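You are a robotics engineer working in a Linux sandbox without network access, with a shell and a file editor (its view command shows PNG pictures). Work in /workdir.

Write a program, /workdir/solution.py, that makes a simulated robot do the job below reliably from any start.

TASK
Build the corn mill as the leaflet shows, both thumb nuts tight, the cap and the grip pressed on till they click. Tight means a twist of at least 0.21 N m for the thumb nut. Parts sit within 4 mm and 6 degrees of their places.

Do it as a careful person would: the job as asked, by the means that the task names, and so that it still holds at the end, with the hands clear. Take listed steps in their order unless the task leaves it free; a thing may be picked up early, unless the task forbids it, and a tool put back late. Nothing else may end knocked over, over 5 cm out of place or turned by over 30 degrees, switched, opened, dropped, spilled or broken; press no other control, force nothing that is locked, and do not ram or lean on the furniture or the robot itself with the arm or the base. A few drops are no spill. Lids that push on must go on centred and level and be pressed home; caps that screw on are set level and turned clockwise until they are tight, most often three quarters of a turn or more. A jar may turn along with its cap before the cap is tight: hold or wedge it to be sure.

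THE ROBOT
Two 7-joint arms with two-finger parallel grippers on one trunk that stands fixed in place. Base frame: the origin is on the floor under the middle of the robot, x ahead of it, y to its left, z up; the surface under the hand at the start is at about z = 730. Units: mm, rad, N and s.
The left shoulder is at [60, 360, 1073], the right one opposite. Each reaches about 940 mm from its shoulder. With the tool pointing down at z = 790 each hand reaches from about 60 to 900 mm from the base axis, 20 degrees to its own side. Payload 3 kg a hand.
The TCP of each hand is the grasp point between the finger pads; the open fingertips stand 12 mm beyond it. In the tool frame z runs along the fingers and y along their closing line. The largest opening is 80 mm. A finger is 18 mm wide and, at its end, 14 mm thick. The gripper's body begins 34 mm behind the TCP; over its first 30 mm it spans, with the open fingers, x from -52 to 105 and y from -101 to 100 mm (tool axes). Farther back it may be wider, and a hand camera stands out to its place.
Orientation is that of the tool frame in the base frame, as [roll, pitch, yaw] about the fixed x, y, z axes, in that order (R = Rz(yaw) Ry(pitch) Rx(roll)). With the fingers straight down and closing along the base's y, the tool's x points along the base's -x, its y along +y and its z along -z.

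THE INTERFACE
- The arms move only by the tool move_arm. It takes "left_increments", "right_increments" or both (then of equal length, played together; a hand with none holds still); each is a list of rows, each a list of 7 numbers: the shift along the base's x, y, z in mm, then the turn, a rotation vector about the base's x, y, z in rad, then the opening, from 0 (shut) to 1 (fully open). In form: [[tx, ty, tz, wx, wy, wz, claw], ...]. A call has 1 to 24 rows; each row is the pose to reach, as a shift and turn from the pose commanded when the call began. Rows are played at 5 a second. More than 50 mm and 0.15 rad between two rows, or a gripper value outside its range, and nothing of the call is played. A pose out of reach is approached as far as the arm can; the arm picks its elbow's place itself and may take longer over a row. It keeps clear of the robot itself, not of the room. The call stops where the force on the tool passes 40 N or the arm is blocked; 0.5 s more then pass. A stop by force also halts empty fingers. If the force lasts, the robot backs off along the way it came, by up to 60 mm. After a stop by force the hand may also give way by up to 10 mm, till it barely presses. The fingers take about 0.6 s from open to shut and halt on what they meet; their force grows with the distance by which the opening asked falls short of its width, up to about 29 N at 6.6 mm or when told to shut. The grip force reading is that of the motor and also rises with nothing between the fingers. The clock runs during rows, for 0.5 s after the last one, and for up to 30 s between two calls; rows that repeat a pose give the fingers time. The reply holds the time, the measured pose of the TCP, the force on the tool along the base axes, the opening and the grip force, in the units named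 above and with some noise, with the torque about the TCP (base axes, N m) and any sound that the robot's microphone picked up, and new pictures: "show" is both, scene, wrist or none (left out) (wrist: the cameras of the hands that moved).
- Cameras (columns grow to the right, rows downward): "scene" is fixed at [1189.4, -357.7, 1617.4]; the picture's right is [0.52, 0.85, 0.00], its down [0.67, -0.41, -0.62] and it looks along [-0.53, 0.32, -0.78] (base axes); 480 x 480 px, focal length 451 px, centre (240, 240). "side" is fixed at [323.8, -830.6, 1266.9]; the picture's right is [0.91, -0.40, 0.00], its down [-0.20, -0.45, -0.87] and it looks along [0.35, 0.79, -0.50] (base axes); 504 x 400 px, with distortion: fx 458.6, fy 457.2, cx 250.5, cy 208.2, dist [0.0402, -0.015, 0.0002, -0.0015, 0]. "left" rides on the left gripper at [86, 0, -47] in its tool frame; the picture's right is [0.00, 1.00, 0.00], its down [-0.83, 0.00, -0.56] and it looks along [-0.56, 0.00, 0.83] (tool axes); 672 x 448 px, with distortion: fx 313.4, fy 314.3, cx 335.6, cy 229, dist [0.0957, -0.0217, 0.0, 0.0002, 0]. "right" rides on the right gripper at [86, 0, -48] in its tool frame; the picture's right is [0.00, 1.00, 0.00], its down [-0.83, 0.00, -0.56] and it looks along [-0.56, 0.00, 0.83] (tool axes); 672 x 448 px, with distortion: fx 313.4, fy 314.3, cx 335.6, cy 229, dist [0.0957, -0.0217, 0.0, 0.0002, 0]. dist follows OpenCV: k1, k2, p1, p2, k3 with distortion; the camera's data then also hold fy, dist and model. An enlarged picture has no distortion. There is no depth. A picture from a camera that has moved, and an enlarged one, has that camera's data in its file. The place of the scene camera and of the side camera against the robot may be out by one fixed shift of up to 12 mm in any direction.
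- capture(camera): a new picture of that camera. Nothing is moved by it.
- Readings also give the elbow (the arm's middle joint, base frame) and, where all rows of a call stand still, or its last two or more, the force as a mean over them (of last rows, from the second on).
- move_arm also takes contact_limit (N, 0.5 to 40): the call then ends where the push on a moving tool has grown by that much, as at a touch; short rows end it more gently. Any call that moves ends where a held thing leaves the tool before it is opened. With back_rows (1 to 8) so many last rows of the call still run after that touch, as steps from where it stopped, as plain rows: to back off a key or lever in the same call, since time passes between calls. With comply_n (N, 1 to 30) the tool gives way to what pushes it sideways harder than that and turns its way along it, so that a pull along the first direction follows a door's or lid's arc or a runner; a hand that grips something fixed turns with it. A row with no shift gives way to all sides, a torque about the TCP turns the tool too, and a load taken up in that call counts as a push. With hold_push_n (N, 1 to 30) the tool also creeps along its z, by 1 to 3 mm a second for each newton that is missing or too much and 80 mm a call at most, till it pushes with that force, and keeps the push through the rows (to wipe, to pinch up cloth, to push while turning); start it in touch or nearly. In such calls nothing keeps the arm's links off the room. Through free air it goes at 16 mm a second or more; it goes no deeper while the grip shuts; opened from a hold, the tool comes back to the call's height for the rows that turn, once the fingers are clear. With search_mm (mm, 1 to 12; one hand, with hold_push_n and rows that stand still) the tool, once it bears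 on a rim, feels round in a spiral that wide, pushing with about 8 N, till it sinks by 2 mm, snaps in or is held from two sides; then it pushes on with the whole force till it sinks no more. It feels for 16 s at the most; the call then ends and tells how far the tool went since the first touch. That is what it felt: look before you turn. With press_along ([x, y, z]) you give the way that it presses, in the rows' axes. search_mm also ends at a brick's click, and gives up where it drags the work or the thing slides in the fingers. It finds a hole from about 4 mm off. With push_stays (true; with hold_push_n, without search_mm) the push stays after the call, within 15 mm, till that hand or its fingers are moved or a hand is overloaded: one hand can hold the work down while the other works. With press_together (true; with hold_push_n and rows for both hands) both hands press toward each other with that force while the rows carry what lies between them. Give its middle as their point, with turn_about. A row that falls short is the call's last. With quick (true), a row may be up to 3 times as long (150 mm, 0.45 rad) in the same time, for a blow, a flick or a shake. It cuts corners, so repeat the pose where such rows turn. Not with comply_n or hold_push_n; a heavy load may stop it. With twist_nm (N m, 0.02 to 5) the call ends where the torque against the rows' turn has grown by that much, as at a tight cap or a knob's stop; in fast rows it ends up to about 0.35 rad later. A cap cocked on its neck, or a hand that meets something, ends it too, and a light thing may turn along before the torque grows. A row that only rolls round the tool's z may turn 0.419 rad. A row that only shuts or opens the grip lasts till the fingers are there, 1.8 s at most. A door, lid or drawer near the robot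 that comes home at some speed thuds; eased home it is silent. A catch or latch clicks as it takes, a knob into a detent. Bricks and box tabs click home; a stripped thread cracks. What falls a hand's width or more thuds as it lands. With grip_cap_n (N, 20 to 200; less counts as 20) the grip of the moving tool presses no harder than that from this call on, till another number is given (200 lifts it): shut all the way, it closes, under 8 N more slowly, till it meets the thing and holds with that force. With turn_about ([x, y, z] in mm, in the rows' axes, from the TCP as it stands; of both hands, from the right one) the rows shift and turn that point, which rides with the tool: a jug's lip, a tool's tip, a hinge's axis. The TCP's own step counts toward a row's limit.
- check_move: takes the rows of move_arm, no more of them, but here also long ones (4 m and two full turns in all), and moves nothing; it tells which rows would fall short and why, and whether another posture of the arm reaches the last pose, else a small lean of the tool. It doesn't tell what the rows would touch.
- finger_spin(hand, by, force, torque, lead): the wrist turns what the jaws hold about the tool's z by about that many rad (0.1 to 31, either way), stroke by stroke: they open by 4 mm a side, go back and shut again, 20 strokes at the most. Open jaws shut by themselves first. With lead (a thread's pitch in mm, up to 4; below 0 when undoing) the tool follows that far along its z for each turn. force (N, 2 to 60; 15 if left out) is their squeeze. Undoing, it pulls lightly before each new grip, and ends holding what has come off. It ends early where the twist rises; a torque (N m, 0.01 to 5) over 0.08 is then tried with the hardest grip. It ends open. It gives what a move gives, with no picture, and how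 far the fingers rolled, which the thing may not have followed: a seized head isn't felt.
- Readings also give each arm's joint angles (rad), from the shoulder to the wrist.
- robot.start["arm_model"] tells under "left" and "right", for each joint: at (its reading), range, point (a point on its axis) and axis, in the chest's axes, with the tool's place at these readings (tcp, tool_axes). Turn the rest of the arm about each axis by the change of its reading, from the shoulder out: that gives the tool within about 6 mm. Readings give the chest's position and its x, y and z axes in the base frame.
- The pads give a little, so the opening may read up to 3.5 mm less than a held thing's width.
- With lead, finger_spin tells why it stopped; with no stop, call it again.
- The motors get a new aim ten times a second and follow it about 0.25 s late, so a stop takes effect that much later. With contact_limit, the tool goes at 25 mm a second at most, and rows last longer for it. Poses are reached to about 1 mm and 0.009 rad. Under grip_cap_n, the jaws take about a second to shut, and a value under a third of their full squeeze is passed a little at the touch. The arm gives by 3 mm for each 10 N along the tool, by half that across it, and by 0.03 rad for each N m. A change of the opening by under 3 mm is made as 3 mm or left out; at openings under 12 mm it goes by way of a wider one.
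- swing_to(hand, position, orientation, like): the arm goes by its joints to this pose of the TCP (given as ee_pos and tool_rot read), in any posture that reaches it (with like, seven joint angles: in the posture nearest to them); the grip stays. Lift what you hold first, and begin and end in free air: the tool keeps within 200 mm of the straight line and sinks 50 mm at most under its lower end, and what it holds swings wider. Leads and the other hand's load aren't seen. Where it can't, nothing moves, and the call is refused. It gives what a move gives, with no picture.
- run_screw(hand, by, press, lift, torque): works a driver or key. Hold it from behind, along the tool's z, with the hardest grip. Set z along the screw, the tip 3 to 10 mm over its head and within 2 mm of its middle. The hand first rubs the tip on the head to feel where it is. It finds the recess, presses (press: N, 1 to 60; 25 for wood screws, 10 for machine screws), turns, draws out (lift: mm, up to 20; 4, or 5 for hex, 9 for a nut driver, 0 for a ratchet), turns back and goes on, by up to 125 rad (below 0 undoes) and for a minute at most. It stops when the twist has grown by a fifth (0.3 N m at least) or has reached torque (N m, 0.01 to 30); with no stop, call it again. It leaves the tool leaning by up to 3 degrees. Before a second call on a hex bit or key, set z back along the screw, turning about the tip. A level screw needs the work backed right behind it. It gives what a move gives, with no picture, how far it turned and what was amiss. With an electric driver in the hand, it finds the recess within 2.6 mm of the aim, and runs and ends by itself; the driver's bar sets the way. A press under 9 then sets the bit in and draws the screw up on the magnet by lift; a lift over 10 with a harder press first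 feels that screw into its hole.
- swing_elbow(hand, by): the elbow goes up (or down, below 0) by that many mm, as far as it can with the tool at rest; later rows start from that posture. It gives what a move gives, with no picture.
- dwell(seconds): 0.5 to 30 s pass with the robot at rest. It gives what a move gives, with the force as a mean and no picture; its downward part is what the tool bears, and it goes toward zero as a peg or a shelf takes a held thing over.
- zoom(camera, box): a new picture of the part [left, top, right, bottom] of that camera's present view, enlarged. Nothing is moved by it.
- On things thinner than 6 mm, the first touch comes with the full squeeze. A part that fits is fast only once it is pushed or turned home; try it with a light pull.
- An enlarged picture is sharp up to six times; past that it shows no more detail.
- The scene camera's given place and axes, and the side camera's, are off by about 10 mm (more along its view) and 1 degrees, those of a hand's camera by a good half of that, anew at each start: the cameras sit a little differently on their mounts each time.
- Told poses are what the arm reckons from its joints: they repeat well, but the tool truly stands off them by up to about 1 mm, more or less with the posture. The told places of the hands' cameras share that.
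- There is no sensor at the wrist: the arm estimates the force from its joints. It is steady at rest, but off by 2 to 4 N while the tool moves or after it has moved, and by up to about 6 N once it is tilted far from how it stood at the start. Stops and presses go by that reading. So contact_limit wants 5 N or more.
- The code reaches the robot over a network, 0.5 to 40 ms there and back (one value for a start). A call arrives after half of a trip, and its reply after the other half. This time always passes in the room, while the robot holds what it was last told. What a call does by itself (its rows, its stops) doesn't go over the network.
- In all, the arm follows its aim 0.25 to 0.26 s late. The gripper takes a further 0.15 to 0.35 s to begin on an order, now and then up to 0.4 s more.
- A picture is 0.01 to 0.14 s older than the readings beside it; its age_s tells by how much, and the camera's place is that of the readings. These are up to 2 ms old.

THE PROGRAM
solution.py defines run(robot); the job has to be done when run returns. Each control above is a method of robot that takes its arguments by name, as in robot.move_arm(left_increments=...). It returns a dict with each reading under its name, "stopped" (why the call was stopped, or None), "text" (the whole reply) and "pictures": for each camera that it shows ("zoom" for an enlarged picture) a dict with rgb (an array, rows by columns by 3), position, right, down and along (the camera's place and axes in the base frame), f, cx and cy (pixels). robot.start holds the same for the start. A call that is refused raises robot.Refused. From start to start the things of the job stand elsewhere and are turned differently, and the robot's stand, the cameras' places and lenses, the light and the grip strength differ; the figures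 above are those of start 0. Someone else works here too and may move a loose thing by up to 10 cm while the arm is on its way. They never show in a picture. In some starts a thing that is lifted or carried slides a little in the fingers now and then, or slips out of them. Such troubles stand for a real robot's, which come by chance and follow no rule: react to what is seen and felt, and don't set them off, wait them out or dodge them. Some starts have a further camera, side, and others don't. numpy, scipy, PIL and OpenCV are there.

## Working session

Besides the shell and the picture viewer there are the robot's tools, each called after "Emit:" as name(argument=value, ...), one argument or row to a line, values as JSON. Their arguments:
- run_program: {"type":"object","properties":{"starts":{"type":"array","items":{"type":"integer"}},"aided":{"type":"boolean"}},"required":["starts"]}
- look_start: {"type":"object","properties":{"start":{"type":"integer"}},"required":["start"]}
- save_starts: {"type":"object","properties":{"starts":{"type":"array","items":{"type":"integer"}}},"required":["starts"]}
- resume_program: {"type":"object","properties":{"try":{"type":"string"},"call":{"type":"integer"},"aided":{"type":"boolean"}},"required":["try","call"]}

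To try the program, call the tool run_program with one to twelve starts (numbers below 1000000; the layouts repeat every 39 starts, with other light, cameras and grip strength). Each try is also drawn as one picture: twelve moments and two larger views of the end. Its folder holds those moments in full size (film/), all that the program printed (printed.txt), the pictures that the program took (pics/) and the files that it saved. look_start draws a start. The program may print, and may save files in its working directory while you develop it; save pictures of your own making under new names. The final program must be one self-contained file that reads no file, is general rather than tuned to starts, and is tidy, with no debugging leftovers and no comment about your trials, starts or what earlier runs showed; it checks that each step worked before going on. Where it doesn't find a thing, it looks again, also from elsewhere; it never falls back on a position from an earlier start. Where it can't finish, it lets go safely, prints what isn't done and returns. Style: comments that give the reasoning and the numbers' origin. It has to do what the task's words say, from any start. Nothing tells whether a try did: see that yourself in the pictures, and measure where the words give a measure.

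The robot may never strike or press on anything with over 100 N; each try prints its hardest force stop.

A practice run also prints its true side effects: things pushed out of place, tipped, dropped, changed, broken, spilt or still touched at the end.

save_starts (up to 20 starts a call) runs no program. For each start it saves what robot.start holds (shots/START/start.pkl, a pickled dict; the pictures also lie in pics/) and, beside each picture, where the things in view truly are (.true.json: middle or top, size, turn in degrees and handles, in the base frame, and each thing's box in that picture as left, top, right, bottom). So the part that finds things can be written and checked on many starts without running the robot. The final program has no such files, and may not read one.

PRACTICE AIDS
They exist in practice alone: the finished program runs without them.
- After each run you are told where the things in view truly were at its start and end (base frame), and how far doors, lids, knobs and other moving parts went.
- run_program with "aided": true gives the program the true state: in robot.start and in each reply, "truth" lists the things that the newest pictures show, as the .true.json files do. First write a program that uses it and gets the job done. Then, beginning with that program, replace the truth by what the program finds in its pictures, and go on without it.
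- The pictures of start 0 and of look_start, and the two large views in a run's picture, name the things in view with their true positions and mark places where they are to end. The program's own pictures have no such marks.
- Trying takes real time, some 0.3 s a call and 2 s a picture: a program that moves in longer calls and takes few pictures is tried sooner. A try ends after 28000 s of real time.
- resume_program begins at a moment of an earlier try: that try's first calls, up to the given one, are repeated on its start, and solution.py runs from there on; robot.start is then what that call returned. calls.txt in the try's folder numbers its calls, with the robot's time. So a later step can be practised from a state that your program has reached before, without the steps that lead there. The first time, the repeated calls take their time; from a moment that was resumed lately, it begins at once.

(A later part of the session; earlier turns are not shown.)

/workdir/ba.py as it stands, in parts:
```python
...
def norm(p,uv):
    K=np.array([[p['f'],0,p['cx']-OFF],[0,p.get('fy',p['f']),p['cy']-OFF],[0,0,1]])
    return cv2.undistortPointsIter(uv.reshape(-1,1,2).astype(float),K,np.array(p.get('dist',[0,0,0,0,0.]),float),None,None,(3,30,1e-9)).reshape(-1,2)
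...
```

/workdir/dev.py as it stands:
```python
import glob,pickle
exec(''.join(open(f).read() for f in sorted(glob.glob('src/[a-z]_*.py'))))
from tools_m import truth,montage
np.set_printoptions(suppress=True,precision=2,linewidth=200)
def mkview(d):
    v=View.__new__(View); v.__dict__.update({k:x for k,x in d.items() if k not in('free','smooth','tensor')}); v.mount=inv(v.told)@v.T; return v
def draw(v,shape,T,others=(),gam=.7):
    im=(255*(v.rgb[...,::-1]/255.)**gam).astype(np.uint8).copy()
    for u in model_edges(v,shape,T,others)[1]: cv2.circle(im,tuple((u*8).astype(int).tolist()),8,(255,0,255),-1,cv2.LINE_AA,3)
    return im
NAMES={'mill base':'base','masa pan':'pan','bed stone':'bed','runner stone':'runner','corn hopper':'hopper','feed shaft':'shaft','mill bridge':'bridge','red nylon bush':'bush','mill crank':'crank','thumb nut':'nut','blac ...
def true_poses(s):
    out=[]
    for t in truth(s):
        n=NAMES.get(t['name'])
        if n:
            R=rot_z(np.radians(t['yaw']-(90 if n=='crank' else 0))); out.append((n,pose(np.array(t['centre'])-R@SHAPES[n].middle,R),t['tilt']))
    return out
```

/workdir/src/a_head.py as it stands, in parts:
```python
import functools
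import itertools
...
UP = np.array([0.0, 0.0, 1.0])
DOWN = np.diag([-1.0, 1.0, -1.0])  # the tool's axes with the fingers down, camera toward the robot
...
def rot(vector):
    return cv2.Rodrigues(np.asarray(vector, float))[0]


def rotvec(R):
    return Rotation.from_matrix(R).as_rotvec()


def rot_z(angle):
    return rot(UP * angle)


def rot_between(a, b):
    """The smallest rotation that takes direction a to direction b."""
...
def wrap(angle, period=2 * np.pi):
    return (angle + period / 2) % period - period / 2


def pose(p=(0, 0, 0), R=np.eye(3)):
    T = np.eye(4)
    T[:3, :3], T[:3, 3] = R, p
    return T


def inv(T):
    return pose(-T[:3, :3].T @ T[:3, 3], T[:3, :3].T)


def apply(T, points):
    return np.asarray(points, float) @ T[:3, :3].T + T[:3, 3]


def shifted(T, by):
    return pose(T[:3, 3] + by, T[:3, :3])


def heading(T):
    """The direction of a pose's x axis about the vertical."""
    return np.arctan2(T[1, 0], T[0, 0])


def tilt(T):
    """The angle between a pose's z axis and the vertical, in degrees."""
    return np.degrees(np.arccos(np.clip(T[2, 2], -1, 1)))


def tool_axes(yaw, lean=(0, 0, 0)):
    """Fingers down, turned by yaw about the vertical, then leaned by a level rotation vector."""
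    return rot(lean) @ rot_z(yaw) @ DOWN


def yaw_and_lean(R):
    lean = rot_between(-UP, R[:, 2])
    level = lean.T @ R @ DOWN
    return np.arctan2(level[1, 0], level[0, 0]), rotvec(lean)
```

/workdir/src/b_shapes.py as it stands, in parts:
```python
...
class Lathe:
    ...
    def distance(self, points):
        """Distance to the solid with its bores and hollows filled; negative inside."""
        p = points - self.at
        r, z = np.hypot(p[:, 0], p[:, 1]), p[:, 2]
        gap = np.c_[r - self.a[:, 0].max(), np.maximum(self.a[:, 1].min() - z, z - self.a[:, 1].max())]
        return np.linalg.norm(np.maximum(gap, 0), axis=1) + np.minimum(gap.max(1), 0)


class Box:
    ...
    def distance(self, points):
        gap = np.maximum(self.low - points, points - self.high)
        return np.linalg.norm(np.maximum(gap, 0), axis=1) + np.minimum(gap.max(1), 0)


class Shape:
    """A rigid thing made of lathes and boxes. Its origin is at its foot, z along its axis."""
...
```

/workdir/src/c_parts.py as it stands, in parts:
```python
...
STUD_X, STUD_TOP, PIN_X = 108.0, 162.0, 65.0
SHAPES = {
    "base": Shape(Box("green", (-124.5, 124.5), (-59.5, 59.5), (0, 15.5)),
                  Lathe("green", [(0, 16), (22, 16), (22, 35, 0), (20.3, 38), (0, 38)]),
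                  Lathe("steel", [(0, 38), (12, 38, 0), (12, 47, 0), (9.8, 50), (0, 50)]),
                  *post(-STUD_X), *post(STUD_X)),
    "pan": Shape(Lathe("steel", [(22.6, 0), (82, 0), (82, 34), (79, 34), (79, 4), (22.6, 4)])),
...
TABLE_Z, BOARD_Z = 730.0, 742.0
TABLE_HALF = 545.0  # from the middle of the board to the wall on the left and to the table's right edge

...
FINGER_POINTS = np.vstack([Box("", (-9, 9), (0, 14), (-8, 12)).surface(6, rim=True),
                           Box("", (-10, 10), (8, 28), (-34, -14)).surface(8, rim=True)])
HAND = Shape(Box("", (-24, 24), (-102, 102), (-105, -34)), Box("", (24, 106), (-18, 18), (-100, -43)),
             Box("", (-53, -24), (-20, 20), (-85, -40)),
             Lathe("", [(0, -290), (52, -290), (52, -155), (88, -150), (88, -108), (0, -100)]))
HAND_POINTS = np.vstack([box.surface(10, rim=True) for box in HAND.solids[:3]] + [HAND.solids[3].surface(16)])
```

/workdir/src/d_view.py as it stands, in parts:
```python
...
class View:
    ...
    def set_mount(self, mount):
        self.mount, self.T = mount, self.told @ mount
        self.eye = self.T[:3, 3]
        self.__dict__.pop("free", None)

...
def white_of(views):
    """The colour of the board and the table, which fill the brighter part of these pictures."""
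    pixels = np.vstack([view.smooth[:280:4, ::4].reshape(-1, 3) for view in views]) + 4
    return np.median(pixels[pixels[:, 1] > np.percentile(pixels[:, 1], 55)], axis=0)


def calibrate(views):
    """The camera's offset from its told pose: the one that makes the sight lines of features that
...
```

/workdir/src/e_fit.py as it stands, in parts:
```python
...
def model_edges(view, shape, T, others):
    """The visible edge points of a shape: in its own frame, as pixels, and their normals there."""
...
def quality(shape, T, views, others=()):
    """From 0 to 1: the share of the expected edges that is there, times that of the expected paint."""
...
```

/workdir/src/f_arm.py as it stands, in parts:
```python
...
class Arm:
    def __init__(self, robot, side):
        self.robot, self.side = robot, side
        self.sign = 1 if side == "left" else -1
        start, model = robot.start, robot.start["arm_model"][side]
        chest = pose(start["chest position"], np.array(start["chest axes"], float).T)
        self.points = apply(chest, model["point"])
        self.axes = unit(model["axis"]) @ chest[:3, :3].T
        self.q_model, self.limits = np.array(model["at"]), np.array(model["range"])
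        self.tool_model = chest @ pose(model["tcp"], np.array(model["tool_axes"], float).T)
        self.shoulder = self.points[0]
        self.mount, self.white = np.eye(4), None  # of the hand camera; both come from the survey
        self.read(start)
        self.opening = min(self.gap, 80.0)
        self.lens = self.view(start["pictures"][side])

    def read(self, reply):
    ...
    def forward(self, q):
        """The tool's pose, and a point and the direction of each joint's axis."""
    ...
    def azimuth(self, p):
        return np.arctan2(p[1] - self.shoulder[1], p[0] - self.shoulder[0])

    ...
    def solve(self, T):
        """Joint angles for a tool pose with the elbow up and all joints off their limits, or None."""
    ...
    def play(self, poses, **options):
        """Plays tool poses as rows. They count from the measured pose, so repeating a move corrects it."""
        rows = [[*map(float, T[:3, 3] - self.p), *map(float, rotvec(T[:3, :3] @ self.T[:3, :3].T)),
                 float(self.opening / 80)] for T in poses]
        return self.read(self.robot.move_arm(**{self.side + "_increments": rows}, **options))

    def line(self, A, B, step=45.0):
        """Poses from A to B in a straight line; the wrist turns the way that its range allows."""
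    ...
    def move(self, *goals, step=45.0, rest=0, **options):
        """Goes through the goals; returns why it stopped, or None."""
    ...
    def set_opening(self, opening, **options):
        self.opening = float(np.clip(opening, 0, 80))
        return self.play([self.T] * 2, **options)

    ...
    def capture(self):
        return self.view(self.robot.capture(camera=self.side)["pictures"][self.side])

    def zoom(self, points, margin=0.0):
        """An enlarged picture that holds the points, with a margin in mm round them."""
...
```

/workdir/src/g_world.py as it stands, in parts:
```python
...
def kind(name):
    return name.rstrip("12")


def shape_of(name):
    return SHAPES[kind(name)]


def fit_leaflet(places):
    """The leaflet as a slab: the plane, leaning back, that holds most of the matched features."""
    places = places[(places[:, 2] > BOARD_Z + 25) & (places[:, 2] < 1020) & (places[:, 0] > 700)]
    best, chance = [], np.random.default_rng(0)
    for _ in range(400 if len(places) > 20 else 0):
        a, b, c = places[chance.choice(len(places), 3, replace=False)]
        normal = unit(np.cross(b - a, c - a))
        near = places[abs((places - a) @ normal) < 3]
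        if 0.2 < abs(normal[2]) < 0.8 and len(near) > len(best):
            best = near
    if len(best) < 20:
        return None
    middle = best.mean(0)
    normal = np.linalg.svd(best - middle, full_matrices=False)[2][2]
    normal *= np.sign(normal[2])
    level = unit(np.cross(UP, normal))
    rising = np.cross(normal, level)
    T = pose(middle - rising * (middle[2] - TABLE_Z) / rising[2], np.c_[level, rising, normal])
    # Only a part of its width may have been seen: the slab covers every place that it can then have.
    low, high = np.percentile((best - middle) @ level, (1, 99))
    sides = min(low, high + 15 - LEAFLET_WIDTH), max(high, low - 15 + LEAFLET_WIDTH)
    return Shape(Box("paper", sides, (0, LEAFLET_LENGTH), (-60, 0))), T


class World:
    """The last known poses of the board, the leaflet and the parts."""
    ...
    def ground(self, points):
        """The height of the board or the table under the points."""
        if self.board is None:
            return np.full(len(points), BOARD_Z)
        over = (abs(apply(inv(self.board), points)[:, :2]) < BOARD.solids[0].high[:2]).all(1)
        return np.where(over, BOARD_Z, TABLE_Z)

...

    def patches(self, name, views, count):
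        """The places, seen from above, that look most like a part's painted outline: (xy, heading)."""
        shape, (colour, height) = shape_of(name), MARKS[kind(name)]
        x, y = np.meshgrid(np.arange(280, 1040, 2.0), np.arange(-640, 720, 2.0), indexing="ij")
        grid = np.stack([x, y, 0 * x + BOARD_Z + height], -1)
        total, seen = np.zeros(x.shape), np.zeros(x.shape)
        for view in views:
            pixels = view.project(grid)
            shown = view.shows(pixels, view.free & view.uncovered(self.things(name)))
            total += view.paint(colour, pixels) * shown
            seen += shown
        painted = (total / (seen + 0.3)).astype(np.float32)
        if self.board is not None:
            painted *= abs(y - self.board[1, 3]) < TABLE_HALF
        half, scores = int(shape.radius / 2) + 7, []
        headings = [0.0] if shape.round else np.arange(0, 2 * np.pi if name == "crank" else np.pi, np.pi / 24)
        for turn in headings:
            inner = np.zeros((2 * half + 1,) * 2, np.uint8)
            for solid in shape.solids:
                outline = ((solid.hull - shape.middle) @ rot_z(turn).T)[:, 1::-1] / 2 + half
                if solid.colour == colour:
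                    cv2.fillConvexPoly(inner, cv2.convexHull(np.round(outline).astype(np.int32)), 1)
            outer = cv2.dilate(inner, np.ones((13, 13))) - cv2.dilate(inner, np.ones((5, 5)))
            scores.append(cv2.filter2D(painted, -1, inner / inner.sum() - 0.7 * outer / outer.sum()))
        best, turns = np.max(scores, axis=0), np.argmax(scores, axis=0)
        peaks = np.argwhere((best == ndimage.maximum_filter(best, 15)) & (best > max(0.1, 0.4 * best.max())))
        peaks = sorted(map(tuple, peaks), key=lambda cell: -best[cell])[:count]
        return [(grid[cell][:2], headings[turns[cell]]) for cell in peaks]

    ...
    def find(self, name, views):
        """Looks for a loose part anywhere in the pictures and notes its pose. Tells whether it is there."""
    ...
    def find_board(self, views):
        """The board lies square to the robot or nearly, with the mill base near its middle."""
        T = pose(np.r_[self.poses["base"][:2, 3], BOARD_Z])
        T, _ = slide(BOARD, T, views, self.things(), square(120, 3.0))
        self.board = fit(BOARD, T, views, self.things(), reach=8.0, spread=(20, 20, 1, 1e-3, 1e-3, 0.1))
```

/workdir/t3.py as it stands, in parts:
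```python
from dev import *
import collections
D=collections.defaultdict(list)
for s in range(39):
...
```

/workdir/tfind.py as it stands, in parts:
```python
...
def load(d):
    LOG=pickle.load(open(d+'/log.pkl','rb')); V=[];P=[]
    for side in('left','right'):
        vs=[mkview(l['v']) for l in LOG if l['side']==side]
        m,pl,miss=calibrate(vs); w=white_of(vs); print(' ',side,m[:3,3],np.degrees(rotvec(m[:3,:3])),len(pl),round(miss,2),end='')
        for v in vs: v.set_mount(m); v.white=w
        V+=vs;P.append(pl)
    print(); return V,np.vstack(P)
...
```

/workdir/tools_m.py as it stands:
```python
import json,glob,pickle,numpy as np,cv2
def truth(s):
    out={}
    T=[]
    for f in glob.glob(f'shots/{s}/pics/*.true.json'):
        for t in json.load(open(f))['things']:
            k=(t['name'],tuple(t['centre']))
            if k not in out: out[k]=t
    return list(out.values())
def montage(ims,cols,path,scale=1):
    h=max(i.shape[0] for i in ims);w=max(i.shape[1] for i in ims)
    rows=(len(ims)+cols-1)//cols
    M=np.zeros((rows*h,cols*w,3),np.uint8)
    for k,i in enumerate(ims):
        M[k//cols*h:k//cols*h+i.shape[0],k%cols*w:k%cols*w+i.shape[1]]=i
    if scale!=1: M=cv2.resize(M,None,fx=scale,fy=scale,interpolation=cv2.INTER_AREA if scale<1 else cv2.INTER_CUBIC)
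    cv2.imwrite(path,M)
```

View /workdir/m1.png

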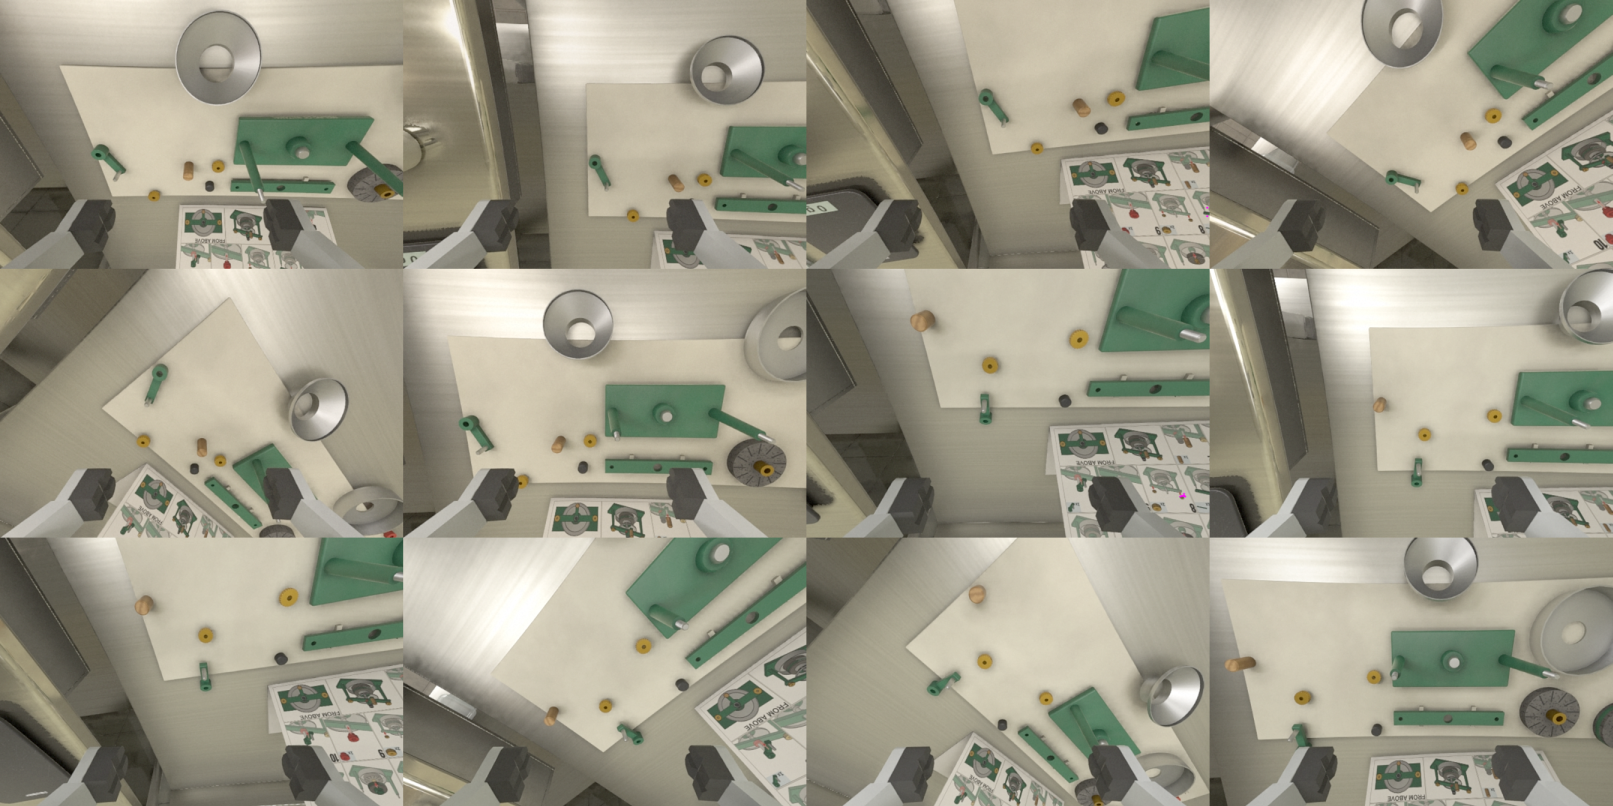

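```bash
cd /workdir && sed -i 's/(0, LEAFLET_LENGTH), (-60, 0))), T/(0, LEAFLET_LENGTH), (-260, 0))), T  # solid to the back, with its stand/' src/g_world.py && cat > src/h_plan.py <<'E'
# ----------------------------------------------------------------------------------------------
# Planning: how to hold a part and which way to go, clear of everything that was seen
# ----------------------------------------------------------------------------------------------

# Where each part is pinched: the width there, the distance of that place from the part's axis (the
# pan and the hopper are too wide for the jaws and are taken by the wall), and how far down the
# fingertips go. Those of the bridge stay high, since the shaft comes up through it toward the palm.
PINCH = {"pan": (3, 80.5, 10), "bed": (26, 0, 24), "runner": (54, 0, 24), "hopper": (1.7, 63.2, 44.2),
         "shaft": (12, 0, 116), "bridge": (32, 0, 3), "nut": (28.6, 0, 4), "bush": (31, 0, 9.5),
         "crank": (29, 0, 3), "cap": (24, 0, 4), "grip": (24, 0, 20)}
SPARE = 22.0  # by how much the jaws open wider than the part
ROOM = 18.0  # the clearance wanted on the way
PARK = (450, 360, 1080)
CEILING = 1110.0

Plan = collections.namedtuple("Plan", "cost arm grasp pick place")


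def grasps(name, pitch):
    """The tool's poses in the part's frame, pitched about the closing line."""
    _, offset, tips = PINCH[kind(name)]
    # The pad's middle, 4 mm beyond the TCP, lies on the part; its lowest corner is at the height of tips.
    middle = (0, offset, tips + 8 * np.cos(pitch) + 9 * abs(np.sin(pitch)))
    turns = (0, np.pi) if offset or name == "crank" else (0,)
    return [pose(middle, tool_axes(turn) @ rot((0, pitch, 0))) @ pose((0, 0, -4)) for turn in turns]


def spins(name, T, count=24):
    """The poses in which a part looks the same as in T."""
    if name == "crank":
        return [T]
    if name == "bridge":
        return [T, T @ pose(R=rot_z(np.pi))]
    steepest = np.arctan2(T[2, 1], T[2, 0])  # starting from here, one of them has a level closing line
    return [T @ pose(R=rot_z(steepest + 2 * np.pi * k / count)) for k in range(count)]


def backed(T, distance):
    return T @ pose((0, 0, -distance))


def raised(T, height):
    return shifted(T, UP * max(height - T[2, 3], 0))


def finger_points(gap):
    points = FINGER_POINTS + (0, gap / 2, 0)
    return np.vstack([points, points * (-1, -1, 1)])


class Planner:
    def __init__(self, world, arms):
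        self.world, self.arms = world, arms

    def gaps(self, arm, points, *but, radii=0.0):
        """The least distance of the points from each thing, the other hand, the ground and the room's sides."""
        world = self.world
        things = world.things(*but) + [(HAND, other.T) for other in self.arms if other is not arm]
        side = points[:, 1] - world.board[1, 3]
        counter = np.maximum(TABLE_HALF + 20 + side, points[:, 2] - COUNTER_Z)
        rows = np.vstack([world.room(points, things), points[:, 2] - world.ground(points), TABLE_HALF + 8 - side, counter])
        return (rows - radii).min(1)

    def link_gaps(self, arm, T, *but):
        """The same for the forearm and the wrist, as balls; None where the arm cannot take the pose."""
        q = arm.solve(T)
        if q is None:
            return None
        _, joints, axes = arm.forward(q)
        balls = np.r_[np.linspace(joints[3], joints[4], 6), [joints[5] + s * 45 * axes[5] for s in (-1, 1)]]
        return self.gaps(arm, balls, *but, radii=60.0)

    def cost(self, arm, name, part, grasp, way):
        """How tight it is for the open hand to come to a part along a way; infinite where it cannot."""
        T = part @ grasp
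        if T[2, 2] > -0.4:  # more than 66 degrees from straight down
            return np.inf
        hand, fingers = apply(T, HAND_POINTS), apply(T, finger_points(PINCH[kind(name)][0] + SPARE))
        own = shape_of(name).distance(apply(inv(part), hand)).min()
        gaps = np.r_[own, self.gaps(arm, np.r_[hand, hand + 40 * way], name) - 2,
                     self.gaps(arm, np.r_[fingers, fingers + 20 * way], name)]
        links = self.link_gaps(arm, T, name) if gaps.min() > 0.3 else None
        if links is None or links.min() < 0 or arm.solve(shifted(T, 50 * way)) is None:
            return np.inf
        twist = wrap(yaw_and_lean(T[:3, :3])[0] - arm.azimuth(T[:3, 3]))
        return np.exp(-gaps / 7).sum() + np.exp(-links / 20).sum() + 0.03 * twist ** 2

    def best_spin(self, arm, name, T, grasp, placing):
        options = [(self.cost(arm, name, part, grasp, UP if placing else -(part @ grasp)[:3, 2]), part)
                   for part in spins(name, T)]
        return min(options, key=lambda option: option[0])

    def plan(self, name, goal, arms=None):
        """The arm and the grasp that suit both the part as it lies and its goal, or None."""
        T, best = self.world.poses[name], None
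        walled = PINCH[kind(name)][1] > 0
        for pitch in np.radians([0] if walled and tilt(T) < 10 else [0, 12, -12, 24, -24, 36, -36, 45, -45, 54, -54]):
            for arm in sorted(arms or self.arms, key=lambda arm: -arm.sign * T[1, 3]):
                for grasp in grasps(name, pitch):
                    # An upright tool and the arm on the part's side are preferred.
                    cost = 1.5 * abs(pitch) + max(0, -arm.sign * (T[1, 3] - goal[1, 3])) / 200
                    if best and cost + 0.3 > best.cost:
                        continue
                    picking, pick = self.best_spin(arm, name, T, grasp, False)
                    if picking < np.inf:
                        placing, place = self.best_spin(arm, name, goal, grasp, True)
                        if cost + picking + placing < (best.cost if best else np.inf):
                            best = Plan(cost + picking + placing, arm, grasp, pick, place)
        return best

    def room(self, arm, T):
        """The clearance of a hand at a pose, with what it holds."""
        points = [HAND_POINTS, finger_points(arm.opening or arm.gap)]
        if arm.held:
            points.append(apply(arm.hold, np.r_[shape_of(arm.held).hull, shape_of(arm.held).skin]))
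        return self.gaps(arm, apply(T, np.vstack(points)), arm.held).min()

    def clear(self, arm, T):
        """The lowest pose over T that has room, or else the one that has most."""
        best = (-np.inf, T)
        for height in np.arange(T[2, 3], max(CEILING, T[2, 3] + 1), 12.0):
            room = self.room(arm, raised(T, height))
            if room > best[0] + 1:
                best = (room, raised(T, height))
            if room > ROOM:
                break
        return best[1]

    def route(self, arm, goal):
        """Poses to go through: straight up till the hand is clear, across as low as can be, straight down."""
        start, end = self.clear(arm, arm.T), self.clear(arm, goal)
        wanted = min(ROOM, self.room(arm, start), self.room(arm, end)) - 2
        best = (-np.inf, None)
        for height in [0, *np.arange(min(start[2, 3], end[2, 3]) + 40, CEILING, 40.0)]:
            A, B = raised(start, height), raised(end, height)
            # Near the wall or the leaflet the hand may have to turn elsewhere than all along the way.
            inner = np.r_[0.5 * (A + B)[:2, 3] * (0.9, 0.7), max(A[2, 3], B[2, 3])]
            for via in ([], [pose(inner, A[:3, :3]), pose(inner, B[:3, :3])]):
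                way = [A, *via, B]
                poses = [T for P, Q in zip(way, way[1:]) for T in arm.line(P, Q, 25.0)]
                room = min(self.room(arm, T) for T in poses)
                if room > best[0] + 1:
                    best = (room, way)
                if room > wanted:
                    return [*way, goal]
        return [*best[1], goal]


E
cat > src/i_build.py <<'E'
# ----------------------------------------------------------------------------------------------
# Building the mill
# ----------------------------------------------------------------------------------------------

# The leaflet's steps. For each part: the part that takes it, and the heights of its foot over the
# foot of the base when it first meets that part and when it is home.
STEPS = {"pan": ("base", 38, 16), "bed": ("base", 50, 38), "runner": ("bed", 80, 60), "hopper": ("runner", 102, 82),
         "shaft": ("bed", 80, 50), "bridge": ("base", 162, 140), "nut1": ("base", 162, 150), "nut2": ("base", 162, 150),
         "bush": ("shaft", 191, 141), "crank": ("shaft", 191, 160), "cap": ("shaft", 191, 180), "grip": ("crank", 200, 172)}
# Coloured and large things first: what is found is then left out of the search for the rest.
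SEARCH_ORDER = ("base", "bridge", "bed", "runner", "crank", "bush", "nut1", "nut2", "grip", "cap", "pan", "hopper", "shaft")
# The left hand's poses for the survey (x, y, z, yaw, forward pitch); the right hand's mirror them.
SURVEY = [(560, 330, 1090, 0.0, 0.3), (620, 300, 1070, 0.15, 0.0), (560, 170, 1060, 0.8, 0.15),
          (600, 330, 1050, -0.9, 0.1), (600, 60, 1080, 0.0, 0.35), (560, 90, 1050, -0.15, -0.25)]
SEEN = 0.35  # the quality from which a fit counts


class Trouble(Exception):
    """A step went otherwise than planned and has to be begun again."""


class Builder:
    def __init__(self, robot):
        self.robot = robot
        self.arms = [Arm(robot, "left"), Arm(robot, "right")]
        self.world = World()
        self.planner = Planner(self.world, self.arms)
        self.built = []

    # Getting about

    def travel(self, arm, goal):
        for other in self.arms:
            if other is not arm:
                self.park(other)
        self.go(arm, *self.planner.route(arm, goal))

    def park(self, arm):
        home = pose(np.multiply(PARK, (1, arm.sign, 1)), DOWN)
        if np.linalg.norm(arm.p - home[:3, 3]) > 20:
            self.go(arm, *(self.planner.route(arm, home) if self.world.board is not None else [home]))

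    def go(self, arm, *goals, **options):
        stopped = arm.move(*goals, **options)
        if stopped:
            raise Trouble(stopped)

    def settle(self, arm, T):
        """Comes to rest at a pose as exactly as the arm can."""
        for _ in range(3):
            self.go(arm, T, step=20.0, rest=1)
            if np.linalg.norm(arm.p - T[:3, 3]) < 0.3 and np.linalg.norm(rotvec(arm.T[:3, :3].T @ T[:3, :3])) < 0.003:
                break

    # Looking

    def survey(self):
        """Takes pictures of the whole work place with both hands, calibrates their cameras, finds the parts."""
        views, places = [], []
        for arm in self.arms:
            self.park(arm)
        for arm in self.arms:
            own = []
            for x, y, z, yaw, pitch in SURVEY:
                self.go(arm, pose((x, arm.sign * y, z), rot_z(arm.sign * yaw) @ rot((0, pitch, 0)) @ DOWN), rest=1)
                own.append(arm.capture())
            self.park(arm)
            own.append(arm.capture())
            arm.mount, features, _ = calibrate(own)
            arm.white = white_of(own)
            for view in own:
                view.set_mount(arm.mount)
                view.white = arm.white
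            views += own
            places.append(features)
        self.world.leaflet = fit_leaflet(np.vstack(places))
        for name in SEARCH_ORDER:
            self.world.find(name, views)
            if name == "base":
                self.world.find_board(views)

    def calibrate_on_base(self, arm):
        """Corrects the camera's mount with the base as its target, seen from four sides."""
        world, views = self.world, []
        base = pose(np.r_[world.poses["base"][:2, 3], BOARD_Z], rot_z(heading(world.poses["base"])))
        over = base[:3, 3] + UP * (STUD_TOP + 50)
        for turn in (0.9, -0.3, -1.5, -2.7):
            self.travel(arm, pose(over, tool_axes(arm.azimuth(over) + arm.sign * turn)))
            self.go(arm, arm.T, rest=1)
            views.append(arm.capture())
        world.poses["base"] = fit(SHAPES["base"], base, views, world.things("base"), 4.0, (5, 5, 0.01, 1e-4, 1e-4, 0.1), remount=True)
        arm.mount = views[0].mount

    def seat(self, name):
        """The pose that a part is to have in the mill."""
        x, y, turn = {"nut1": (-STUD_X, 0, 0), "nut2": (STUD_X, 0, 0), "crank": (0, 0, -np.pi / 2),
                      "grip": (0, -PIN_X, 0)}.get(name, (0, 0, 0))
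        return self.world.poses["base"] @ pose((x, y, STEPS[name][2]), rot_z(turn))

    def look_at(self, arm, name, T, reach, spread, axes=np.eye(3), margin=8.0):
        """Measures a part, expected at T, in an enlarged picture. Returns its pose and the fit's quality."""
        shape, others = shape_of(name), self.world.things(name, arm.held)
        if arm.held and arm.held != name:
            others.append((shape_of(arm.held), arm.T @ arm.hold))
        view = arm.zoom(apply(T, shape.hull), margin)
        T = fit(shape, T, [view], others, reach, spread, axes)
        return T, quality(shape, T, [view], others)

    def look_in_hand(self, arm):
        """Measures how the part sits in the fingers. The pads leave it free only in their own plane."""
        T, seen = self.look_at(arm, arm.held, arm.T @ arm.hold, 4.0, (2, 0.3, 3, 0.03, 0.1, 0.02), arm.T[:3, :3])
        if seen < SEEN:
            raise Trouble(f"the {arm.held} is not seen in the fingers")
        arm.hold = inv(arm.T) @ T

    def look_at_mill(self, arm, name):
        """Measures the base, and the part that takes the next one. Returns where that one's foot enters."""
        world, receiver = self.world, STEPS[name][0]
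        old = world.poses["base"]
        new, seen = self.look_at(arm, "base", old, 3.0, (2, 2, 0.3, 1e-4, 1e-4, 0.02))
        for part in ["base"] + self.built:
            world.poses[part] = new @ inv(old) @ world.poses[part]
        entry = shifted(self.seat(name), UP * (STEPS[name][1] - STEPS[name][2]))
        if receiver != "base":
            tipping = 0.02 if receiver == "shaft" else 0.003
            turning = 0.05 if receiver == "crank" else 1e-4
            T, seen = self.look_at(arm, receiver, world.poses[receiver], 3.0, (1, 1, 0.3, tipping, tipping, turning))
            world.poses[receiver] = T
            height = entry[2, 3] - T[2, 3]
            entry[:2, 3] = apply(T, (PIN_X if receiver == "crank" else 0, 0, height))[:2]
        return entry

    # Taking a part

    def sighting(self, name, part, tool):
        """A pose with the tool's axes from which the camera sees all of the part."""
        shape = shape_of(name)
        along = apply(inv(tool), apply(part, shape.middle))[2]
        return backed(tool, max(40.0, 55 + 0.6 * min(shape.radius, 85) - along))

    def pick(self, name):
        world = self.world
        plan = self.planner.plan(name, self.seat(name))
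        if plan is None:
            raise Trouble(f"no grasp of the {name} is free")
        arm, width = plan.arm, PINCH[kind(name)][0]
        arm.opening = width + SPARE
        self.travel(arm, self.sighting(name, plan.pick, plan.pick @ plan.grasp))
        self.go(arm, arm.T, rest=1)
        T, seen = self.look_at(arm, name, plan.pick, 5.0, (4, 4, 2, 0.1, 0.1, 1e-4 if shape_of(name).round else 0.1), margin=15.0)
        if seen < SEEN:
            raise Trouble(f"the {name} is not where it was")
        T = world.poses[name] = world.stood(name, T)
        tool = T @ plan.grasp
        self.go(arm, backed(tool, 25))
        self.go(arm, tool, contact_limit=10, rest=1)
        self.settle(arm, tool)
        arm.set_opening(0)
        if not width - 4.5 < arm.gap < width + 2.5 or arm.gap < 0.3:
            raise Trouble(f"the fingers closed to {arm.gap:.1f} mm on the {name}")
        arm.held, arm.hold = name, inv(plan.grasp)
        self.go(arm, shifted(arm.T, 35 * (T[:3, 2] if name == "shaft" and tilt(T) < 10 else UP)), step=15.0)
        return plan

    # Putting it in

    def place(self, plan):
        arm, name = plan.arm, plan.arm.held
        _, first, home = STEPS[name]
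        tool = shifted(plan.place, UP * (first - home + 12)) @ plan.grasp
        aside = -min(shape_of(name).radius, 45) * tool[:3, 0] * (1, 1, 0) * (name not in ("pan", "hopper", "bridge", "shaft"))
        self.travel(arm, self.planner.clear(arm, shifted(tool, aside)))
        self.go(arm, arm.T, rest=1)
        self.look_in_hand(arm)
        entry = self.look_at_mill(arm, name)
        held = arm.T @ arm.hold
        level = rot_between(held[:3, 2], UP) @ held[:3, :3]
        if not shape_of(name).round:
            level = rot_z(wrap(heading(entry) - heading(pose(R=level)), np.pi)) @ level
        tool = pose(entry[:3, 3], level) @ inv(arm.hold)
        self.go(arm, raised(tool, arm.p[2]), shifted(tool, 15 * UP), step=30.0)
        self.settle(arm, shifted(tool, 4 * UP))
        depth = first - home - (4 if name == "bridge" else -1.5)
        if name == "bush":  # its bore meets the shaft, which may lean, and its stem then the bridge's hole
            end = shifted(pose(self.seat(name)[:3, 3], level) @ inv(arm.hold), 12 * UP)
            arm.move(shifted(tool, -8 * UP), end, shifted(end, -13.5 * UP), contact_limit=8)
        else:
            arm.move(shifted(tool, -depth * UP), contact_limit=8)
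        short = arm.p[2] - (tool[2, 3] - first + home)
        print(name, "short of home by", round(short, 1))
        if kind(name) == "nut":
            arm.read(self.robot.finger_spin(hand=arm.side, by=20, force=30, torque=0.3, lead=1.25))
        elif name in ("cap", "grip"):
            arm.play([arm.T] * 8, hold_push_n=28)
        self.world.poses[name] = pose(self.seat(name)[:3, 3], level)
        arm.held = None
        arm.set_opening(PINCH[kind(name)][0] + SPARE)
        self.go(arm, raised(arm.T, self.sighting(name, self.world.poses[name], arm.T)[2, 3]), step=25.0, rest=1)
        T, seen = self.look_at(arm, name, self.world.poses[name], 4.0, (2, 2, 4, 0.1, 0.1, 1e-4 if shape_of(name).round else 0.1))
        self.world.poses[name] = T
        self.built.append(name)

    def build(self):
        self.survey()
        for arm in self.arms:
            self.calibrate_on_base(arm)
        for name in STEPS:
            self.place(self.pick(name))
        for arm in self.arms:
            self.park(arm)


def run(robot):
    Builder(robot).build()
E
python3 - <<'E'
def sub(f,a,b,n=1):
    s=open(f).read(); assert s.count(a)>=1,(f,a); open(f,'w').write(s.replace(a,b,n))
sub('src/a_head.py','import functools','import collections\nimport functools')
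sub('src/c_parts.py',"TABLE_HALF = 545.0","COUNTER_Z = 1030.0  # the counter to the right of the table, with what stands on it\nTABLE_HALF = 545.0")
sub('src/f_arm.py',"        self.read(start)\n","        self.held = self.hold = None  # the name of the part in the fingers and its pose in the tool frame\n        self.read(start)\n")
sub('src/g_world.py','''    def patches(self''','''    def stood(self, name, T):
        """A measured pose, made level if it nearly is: a part on flat ground stands exactly upright."""
        if name == "shaft" or tilt(T) > 4:
            return T
        middle = shape_of(name).middle
        return pose(apply(T, middle), rot_between(T[:3, 2], UP) @ T[:3, :3]) @ pose(-middle)

    def patches(self''')
E
cat > z_debug.py <<'E'


# ---- development only ----
import pickle, time, os, sys, traceback
np.set_printoptions(suppress=True, precision=2, linewidth=200)
DBG = dict(n=0, t0=time.time(), calls=0, fits=[], last=None)
def P(*a): print('[%3d %3.0fs]' % (DBG['calls'], time.time() - DBG['t0']), *a, flush=True)
def dstr(A, B, mid=(0, 0, 0)):
    return 'd=%s r=%s' % (apply(B, mid) - apply(A, mid), np.degrees(rotvec(B[:3, :3] @ A[:3, :3].T)).round(1))
class Rob:
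    def __init__(s, r): s.r = r; s.start = r.start; s.Refused = r.Refused
    def __getattr__(s, k):
        f = getattr(s.r, k)
        def g(**kw):
            rep = f(**kw); DBG['calls'] += 1; DBG['last'] = rep
            o = {a: b for a, b in kw.items() if 'increments' not in a}
            if k not in ('capture', 'zoom'):
                side = kw.get('hand') or ('left' if 'left_increments' in kw else 'right')
                extra = [l for l in rep['text'].split('\n') if not l.startswith(('left_', 'right_', 'time', 'chest')) and l.strip()]
                rows = kw.get(side + '_increments', [[9] * 7])
                if o or extra or rep['stopped'] or not any(abs(v) > 1e-6 for v in rows[-1][:3]) and rows[-1][6] == 0:
                    P('   ', k, side[0], o, 'p', np.array(rep[side + '_ee_pos']), 'F', rep[side + '_ft_force'], 'M', rep[side + '_torque'], 'gap', rep[side + '_finger_gap'], ' | '.join(extra)[:420])
            return rep
        return g
def slim(v):
    d = {k: x for k, x in v.__dict__.items() if k not in ('free', 'smooth', 'tensor')}
    d['rgb'] = cv2.imencode('.jpg', d['rgb'], [1, 97])[1]; return d
_fit = fit
def fit(shape, T, views, others=(), *a, **k):
    R = _fit(shape, T, views, others, *a, **k)
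    who = sys._getframe(1).f_code.co_name
    if who not in ('lie', 'find_board') :
        names = {id(s): n for n, s in SHAPES.items()}; name = names.get(id(shape), '?'); who = sys._getframe(2).f_code.co_name if who == 'look_at' else who
        DBG['n'] += 1; v = views[-1]
        P('  fit', DBG['n'], who, name, 'at', R[:3, 3].round(1), 'tilt %.1f' % tilt(R), dstr(T, R), 'q %.2f' % quality(shape, R, views, others))
        im = (255 * (v.rgb[..., ::-1] / 255.) ** .7).astype(np.uint8).copy()
        for u in model_edges(v, shape, R, others)[1]: cv2.circle(im, tuple((u * 8).astype(int).tolist()), 10, (255, 0, 255), -1, cv2.LINE_AA, 3)
        im = im[::-1, ::-1].copy(); cv2.putText(im, '%d %s %s' % (DBG['n'], who, name), (5, 28), 0, 1, (0, 255, 255), 2)
        cv2.imwrite('fit_%03d.jpg' % DBG['n'], im)
        DBG['fits'].append(dict(n=DBG['n'], who=who, name=name, T0=T, T=R, views=[slim(v) for v in views], a=a, k=k, others=[(names[id(s)], X) for s, X in others if id(s) in names]))
    return R
def traced(cls, name, show=None):
    f = getattr(cls, name)
    def g(s, *a, **k):
        t = time.time()
        try: r = f(s, *a, **k)
        except Trouble as e:
            P('TROUBLE in', name, e); raise
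        if show: P(name, show(s, r, *a), '%.1fs' % (time.time() - t))
        return r
    setattr(cls, name, g)
def showplan(s, r, name, *a):
    if r is None: return name + ' NONE'
    o = lambda T: '%s yaw %.0f lean %.0f' % (T[:3, 3].round(), np.degrees(yaw_and_lean(T[:3, :3])[0]), np.degrees(np.linalg.norm(yaw_and_lean(T[:3, :3])[1])))
    return '%s %s cost %.2f pick %s place %s' % (name, r.arm.side, r.cost, o(r.pick @ r.grasp), o(r.place @ r.grasp))
traced(Planner, 'plan', showplan)
traced(World, 'find', lambda s, r, name, *a: '%s %s' % (name, '%s t%.0f' % (apply(s.poses[name], shape_of(name).middle).round(), tilt(s.poses[name])) if r else 'NONE'))
traced(Builder, 'calibrate_on_base', lambda s, r, arm: '%s %s' % (arm.mount[:3, 3], np.degrees(rotvec(arm.mount[:3, :3]))))
traced(Builder, 'survey', lambda s, r, *a: ' '.join('%s %s' % (arm.mount[:3, 3], np.degrees(rotvec(arm.mount[:3, :3]))) for arm in s.arms))
traced(Builder, 'look_in_hand', lambda s, r, arm: 'hold %s %s' % (arm.hold[:3, 3], arm.hold[:3, 2].round(3)))
traced(Builder, 'place')
_pick = Builder.pick
def pick(s, name, *a, **k):
    P('==== pick', name)
    st = dict(poses=s.world.poses, board=s.world.board, leaflet=(s.world.leaflet[0].solids[0].low, s.world.leaflet[0].solids[0].high, s.world.leaflet[1]) if s.world.leaflet else None,
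              built=s.built, arms=[dict(mount=x.mount, white=x.white, opening=x.opening) for x in s.arms], start={k: v for k, v in s.robot.start.items() if k != 'pictures'},
              pictures={k: s.robot.start['pictures'][k] for k in ('left', 'right')}, calls=DBG['calls'],
              extra={k: v for k, v in s.__dict__.items() if k not in ('robot', 'arms', 'world', 'planner', 'built')})
    pickle.dump(st, open('state_%03d_%s.pkl' % (DBG['calls'], name), 'wb'))
    return _pick(s, name, *a, **k)
Builder.pick = pick
def restore(robot, path):
    st = pickle.load(open(path, 'rb')); robot.start = dict(st['start'], pictures=st['pictures']); B = Builder(robot); DBG['calls'] = st['calls']
    B.world.poses, B.world.board, B.built = st['poses'], st['board'], st['built']; B.__dict__.update(st['extra'])
    lo, hi, T = st['leaflet']; B.world.leaflet = (Shape(Box('paper', *zip(lo, hi))), T)
    rep = robot.dwell(seconds=0.5)
    for x, d in zip(B.arms, st['arms']): x.__dict__.update(d); x.read(rep)
    return B
def run(robot):
    DBG['t0'] = time.time(); robot = Rob(robot)
    try: main(robot)
    except Exception: traceback.print_exc(file=sys.stdout)
    finally: pickle.dump(DBG['fits'], open('fits.pkl', 'wb')); P('end')
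def main(robot): Builder(robot).build()
E
cat > tplan.py <<'E'
from dev import *
import sys,time
class Rb: pass
for s in map(int,sys.argv[1:]):
    r=Rb(); r.start=pickle.load(open(f'shots/{s}/start.pkl','rb')); B=Builder(r); W=B.world
    k=1
    for a,b,c in true_poses(s):
        if a=='nut': a+=str(k); k+=1
        W.poses[a]=b
    bd=[t for t in truth(s) if 'board' in t['name']][0]; W.board=pose((*bd['centre'][:2],742))
    for a in B.arms: a.T=pose(np.multiply(PARK,(1,a.sign,1)),DOWN); a.p=a.T[:3,3]
    for n in STEPS:
        t=time.time(); p=B.planner.plan(n,B.seat(n))
        o = lambda T: '%s yaw %.0f lean %.0f' % (T[:3, 3].round(), np.degrees(yaw_and_lean(T[:3, :3])[0]), np.degrees(np.linalg.norm(yaw_and_lean(T[:3, :3])[1])))
        print(s,n,'NONE' if p is None else '%s %.2f %s | %s'%(p.arm.side,p.cost,o(p.pick@p.grasp),o(p.place@p.grasp)),'%.1fs'%(time.time()-t))
        W.poses[n]=B.seat(n)
E
OMP_NUM_THREADS=1 python3 tplan.py 0
```

```text
0 pan left 0.69 [513. 144. 764.] yaw -42 lean 0 | [567. -52. 780.] yaw -76 lean 0 0.6s
0 bed left 0.47 [768. 186. 778.] yaw -16 lean 0 | [645. -33. 816.] yaw -46 lean 0 0.4s
0 runner left 0.18 [791. 342. 778.] yaw -5 lean 0 | [645. -33. 838.] yaw -46 lean 0 0.3s
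0 hopper right 0.07 [ 509. -211.  798.] yaw 23 lean 0 | [591.  -0. 880.] yaw 59 lean 0 0.4s
0 shaft left 0.18 [639. 352. 870.] yaw -1 lean 0 | [645. -33. 920.] yaw -31 lean 0 0.4s
0 bridge NONE 0.3s
0 nut1 right 4.58 [ 674. -206.  761.] yaw -0 lean 36 | [646.  77. 911.] yaw 104 lean 36 3.6s
0 nut2 right 1.43 [ 506. -111.  760.] yaw 24 lean 12 | [ 643. -142.  910.] yaw 89 lean 12 5.9s
0 bush left 1.49 [526. 384. 763.] yaw 3 lean 0 | [645. -33. 904.] yaw -91 lean 0 3.2s
0 crank right 1.90 [ 606. -476.  757.] yaw 22 lean 0 | [645. -33. 917.] yaw 179 lean 0 0.1s
0 cap right 1.36 [ 798. -204.  760.] yaw -15 lean 12 | [646. -33. 940.] yaw 29 lean 12 3.2s
0 grip right 0.42 [ 660. -264.  774.] yaw 50 lean 0 | [580. -32. 946.] yaw 14 lean 0 0.4s
```

```bash
cd /workdir && cat > t4.py <<'E'
import sys; sys.argv=['x']
exec(open('tplan.py').read())
s=0
r=Rb(); r.start=pickle.load(open(f'shots/{s}/start.pkl','rb')); B=Builder(r); W=B.world
k=1
for a,b,c in true_poses(s):
    if a=='nut': a+=str(k); k+=1
    W.poses[a]=b
W.board=pose((665,-33,742))
for a in B.arms: a.T=pose(np.multiply(PARK,(1,a.sign,1)),DOWN); a.p=a.T[:3,3]
for n in list(STEPS)[:6]: W.poses[n]=B.seat(n)
arm=B.arms[1]; g=grasps('nut1',0)[0]; print(list(W.poses))
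for T0 in (W.poses['nut1'],B.seat('nut1')):
  for part in spins('nut1',T0,6):
    T=part@g; print(T[:3,3],B.planner.gaps(arm,apply(T,HAND_POINTS),'nut1').round(),B.planner.gaps(arm,apply(T,finger_points(50)),'nut1').round(),B.planner.link_gaps(arm,T), B.planner.cost(arm,'nut1',part,g,UP))
E
python3 t4.py
```

```text
['base', 'pan', 'bed', 'runner', 'hopper', 'shaft', 'bridge', 'bush', 'crank', 'nut1', 'nut2', 'cap', 'grip']
[ 672. -206.  758.] [ -3.  14.  37.  37.  24.  82.  -5. 200. 200.  82.  60.   8. 200.  50. 637. 303.] [ 14.  59.  86.  86.  83. 135.  96. 200. 200. 200.  74.  11. 200.   4. 681. 347.] [ 37.4  140.   140.   140.   140.   140.    33.21 140.   140.   140.   140.   140.   140.   140.   163.02 643.85 244.71] inf
[ 672. -206.  758.] [ -7.   0.  17.  17.   8.  66.  -5. 200. 200. 200.  69.   8. 200.  50. 621. 287.] [  6.  39.  66.  67.  66. 115.  90. 200. 200. 200. 100.   5. 200.   4. 672. 338.] [ 37.34 140.   140.   140.   140.   140.    33.16 140.   140.   140.   140.   140.   140.   140.   163.02 643.84 244.71] inf
[ 672. -206.  758.] [ -5.  37.  64.  58.  23.  81.  -5. 200. 200.  79.  33.  17. 200.  50. 638. 285.] [ 29.  69.  96.  97.  93. 145.  94. 200. 200. 200.  61.  43. 200.   4. 703. 369.] [ 37.28 140.   140.   140.   140.   140.    33.11 140.   140.   140.   140.   140.   140.   140.   163.02 643.77 244.75] inf
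[ 672. -206.  758.] [ -6.  35.  62.  57.  24.  82.  -5. 200. 200. 200.  60.   8. 200.  50. 637. 303.] [ 14.  59.  86.  86.  83. 135.  96. 200. 200. 200.  74.  11. 200.   4. 681. 347.] [ 37.29 140.   140.   140.   140.   140.    33.13 140.   140.   140.   140.   140.   140.   140.   163.02 643.7  244.78] inf
[ 672. -206.  758.] [ -7.   0.  17.  17.   8.  66.  -5. 200. 200. 200.  42.   8. 200.  50. 621. 287.] [  6.  39.  66.  67.  66. 115.  90. 200. 200. 200. 100.   5. 200.   4. 672. 338.] [ 37.36 140.   140.   140.   140.   140.    33.18 140.   140.   140.   140.   140.   140.   140.   163.02 643.71 244.78] inf
[ 672. -206.  758.] [ -4.   9.  21.  21.  12.  70.  -5. 200. 200.  79.  33.  14. 200.  50. 619. 304.] [ 29.  69.  96.  97.  93. 145.  94. 200. 200. 200.  61.  43. 200.   4. 703. 369.] None inf
[646.88  74.98 908.  ] [ 38. 156. 133. 108.  71.  51.  50. 200. 200. 200. 200. 200. 200. 200. 339. 585.] [ 20. 106. 105.  86.  44.  96.  10. 200. 200. 200. 200. 200. 200. 154. 434. 662.] None inf
[646.88  74.98 908.  ] [ 38. 150. 121.  98.  68.  26.  50. 200. 200. 200. 200. 200. 200. 200. 345. 573.] [ 20. 104.  94.  68.  23.  54.   4. 200. 200. 200. 200. 200. 200. 154. 394. 622.] [140.   140.   140.   140.   140.   140.   140.   140.   140.   140.   140.   140.   140.   140.   313.04 401.39 340.96] 0.761736363765485
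[646.88  74.98 908.  ] [ 38. 150. 121.  98.  68.  26.  50. 200. 200. 200. 200. 200. 200. 200. 344. 572.] [ 20. 104.  94.  68.  23.  54.   4. 200. 200. 200. 200. 200. 200. 154. 394. 622.] [140.   140.   140.   140.   140.   140.   140.   140.   140.   140.   140.   140.   140.   140.   313.04 401.36 340.98] 0.7205597606652613
[646.88  74.98 908.  ] [ 38. 159. 129. 107.  71.  18.  50. 200. 200. 200. 200. 200. 200. 200. 357. 567.] [ 20. 106. 105.  86.  44.  96.  10. 200. 200. 200. 200. 200. 200. 154. 434. 662.] [140.   140.   140.   140.   140.   140.   140.   140.   140.   140.   140.   140.   140.   140.   313.04 401.28 341.03] 0.44703749164523066
[646.88  74.98 908.  ] [ 38. 150. 121.  98.  68.  26.  50. 200. 200. 200. 200. 200. 200. 200. 345. 573.] [ 20. 104.  94.  68.  23.  54.   4. 200. 200. 200. 200. 200. 200. 154. 394. 622.] [140.   140.   140.   140.   140.   140.   140.   140.   140.   140.   140.   140.   140.   140.   313.04 401.23 341.05] 0.8355986424577062
[646.88  74.98 908.  ] [ 38. 150. 121.  98.  68.  26.  50. 200. 200. 200. 200. 200. 200. 200. 344. 572.] [ 20. 104.  94.  68.  23.  54.   4. 200. 200. 200. 200. 200. 200. 154. 394. 622.] [140.   140.   140.   140.   140.   140.   140.   140.   140.   140.   140.   140.   140.   140.   313.04 401.26 341.03] 0.9918141274687531
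```

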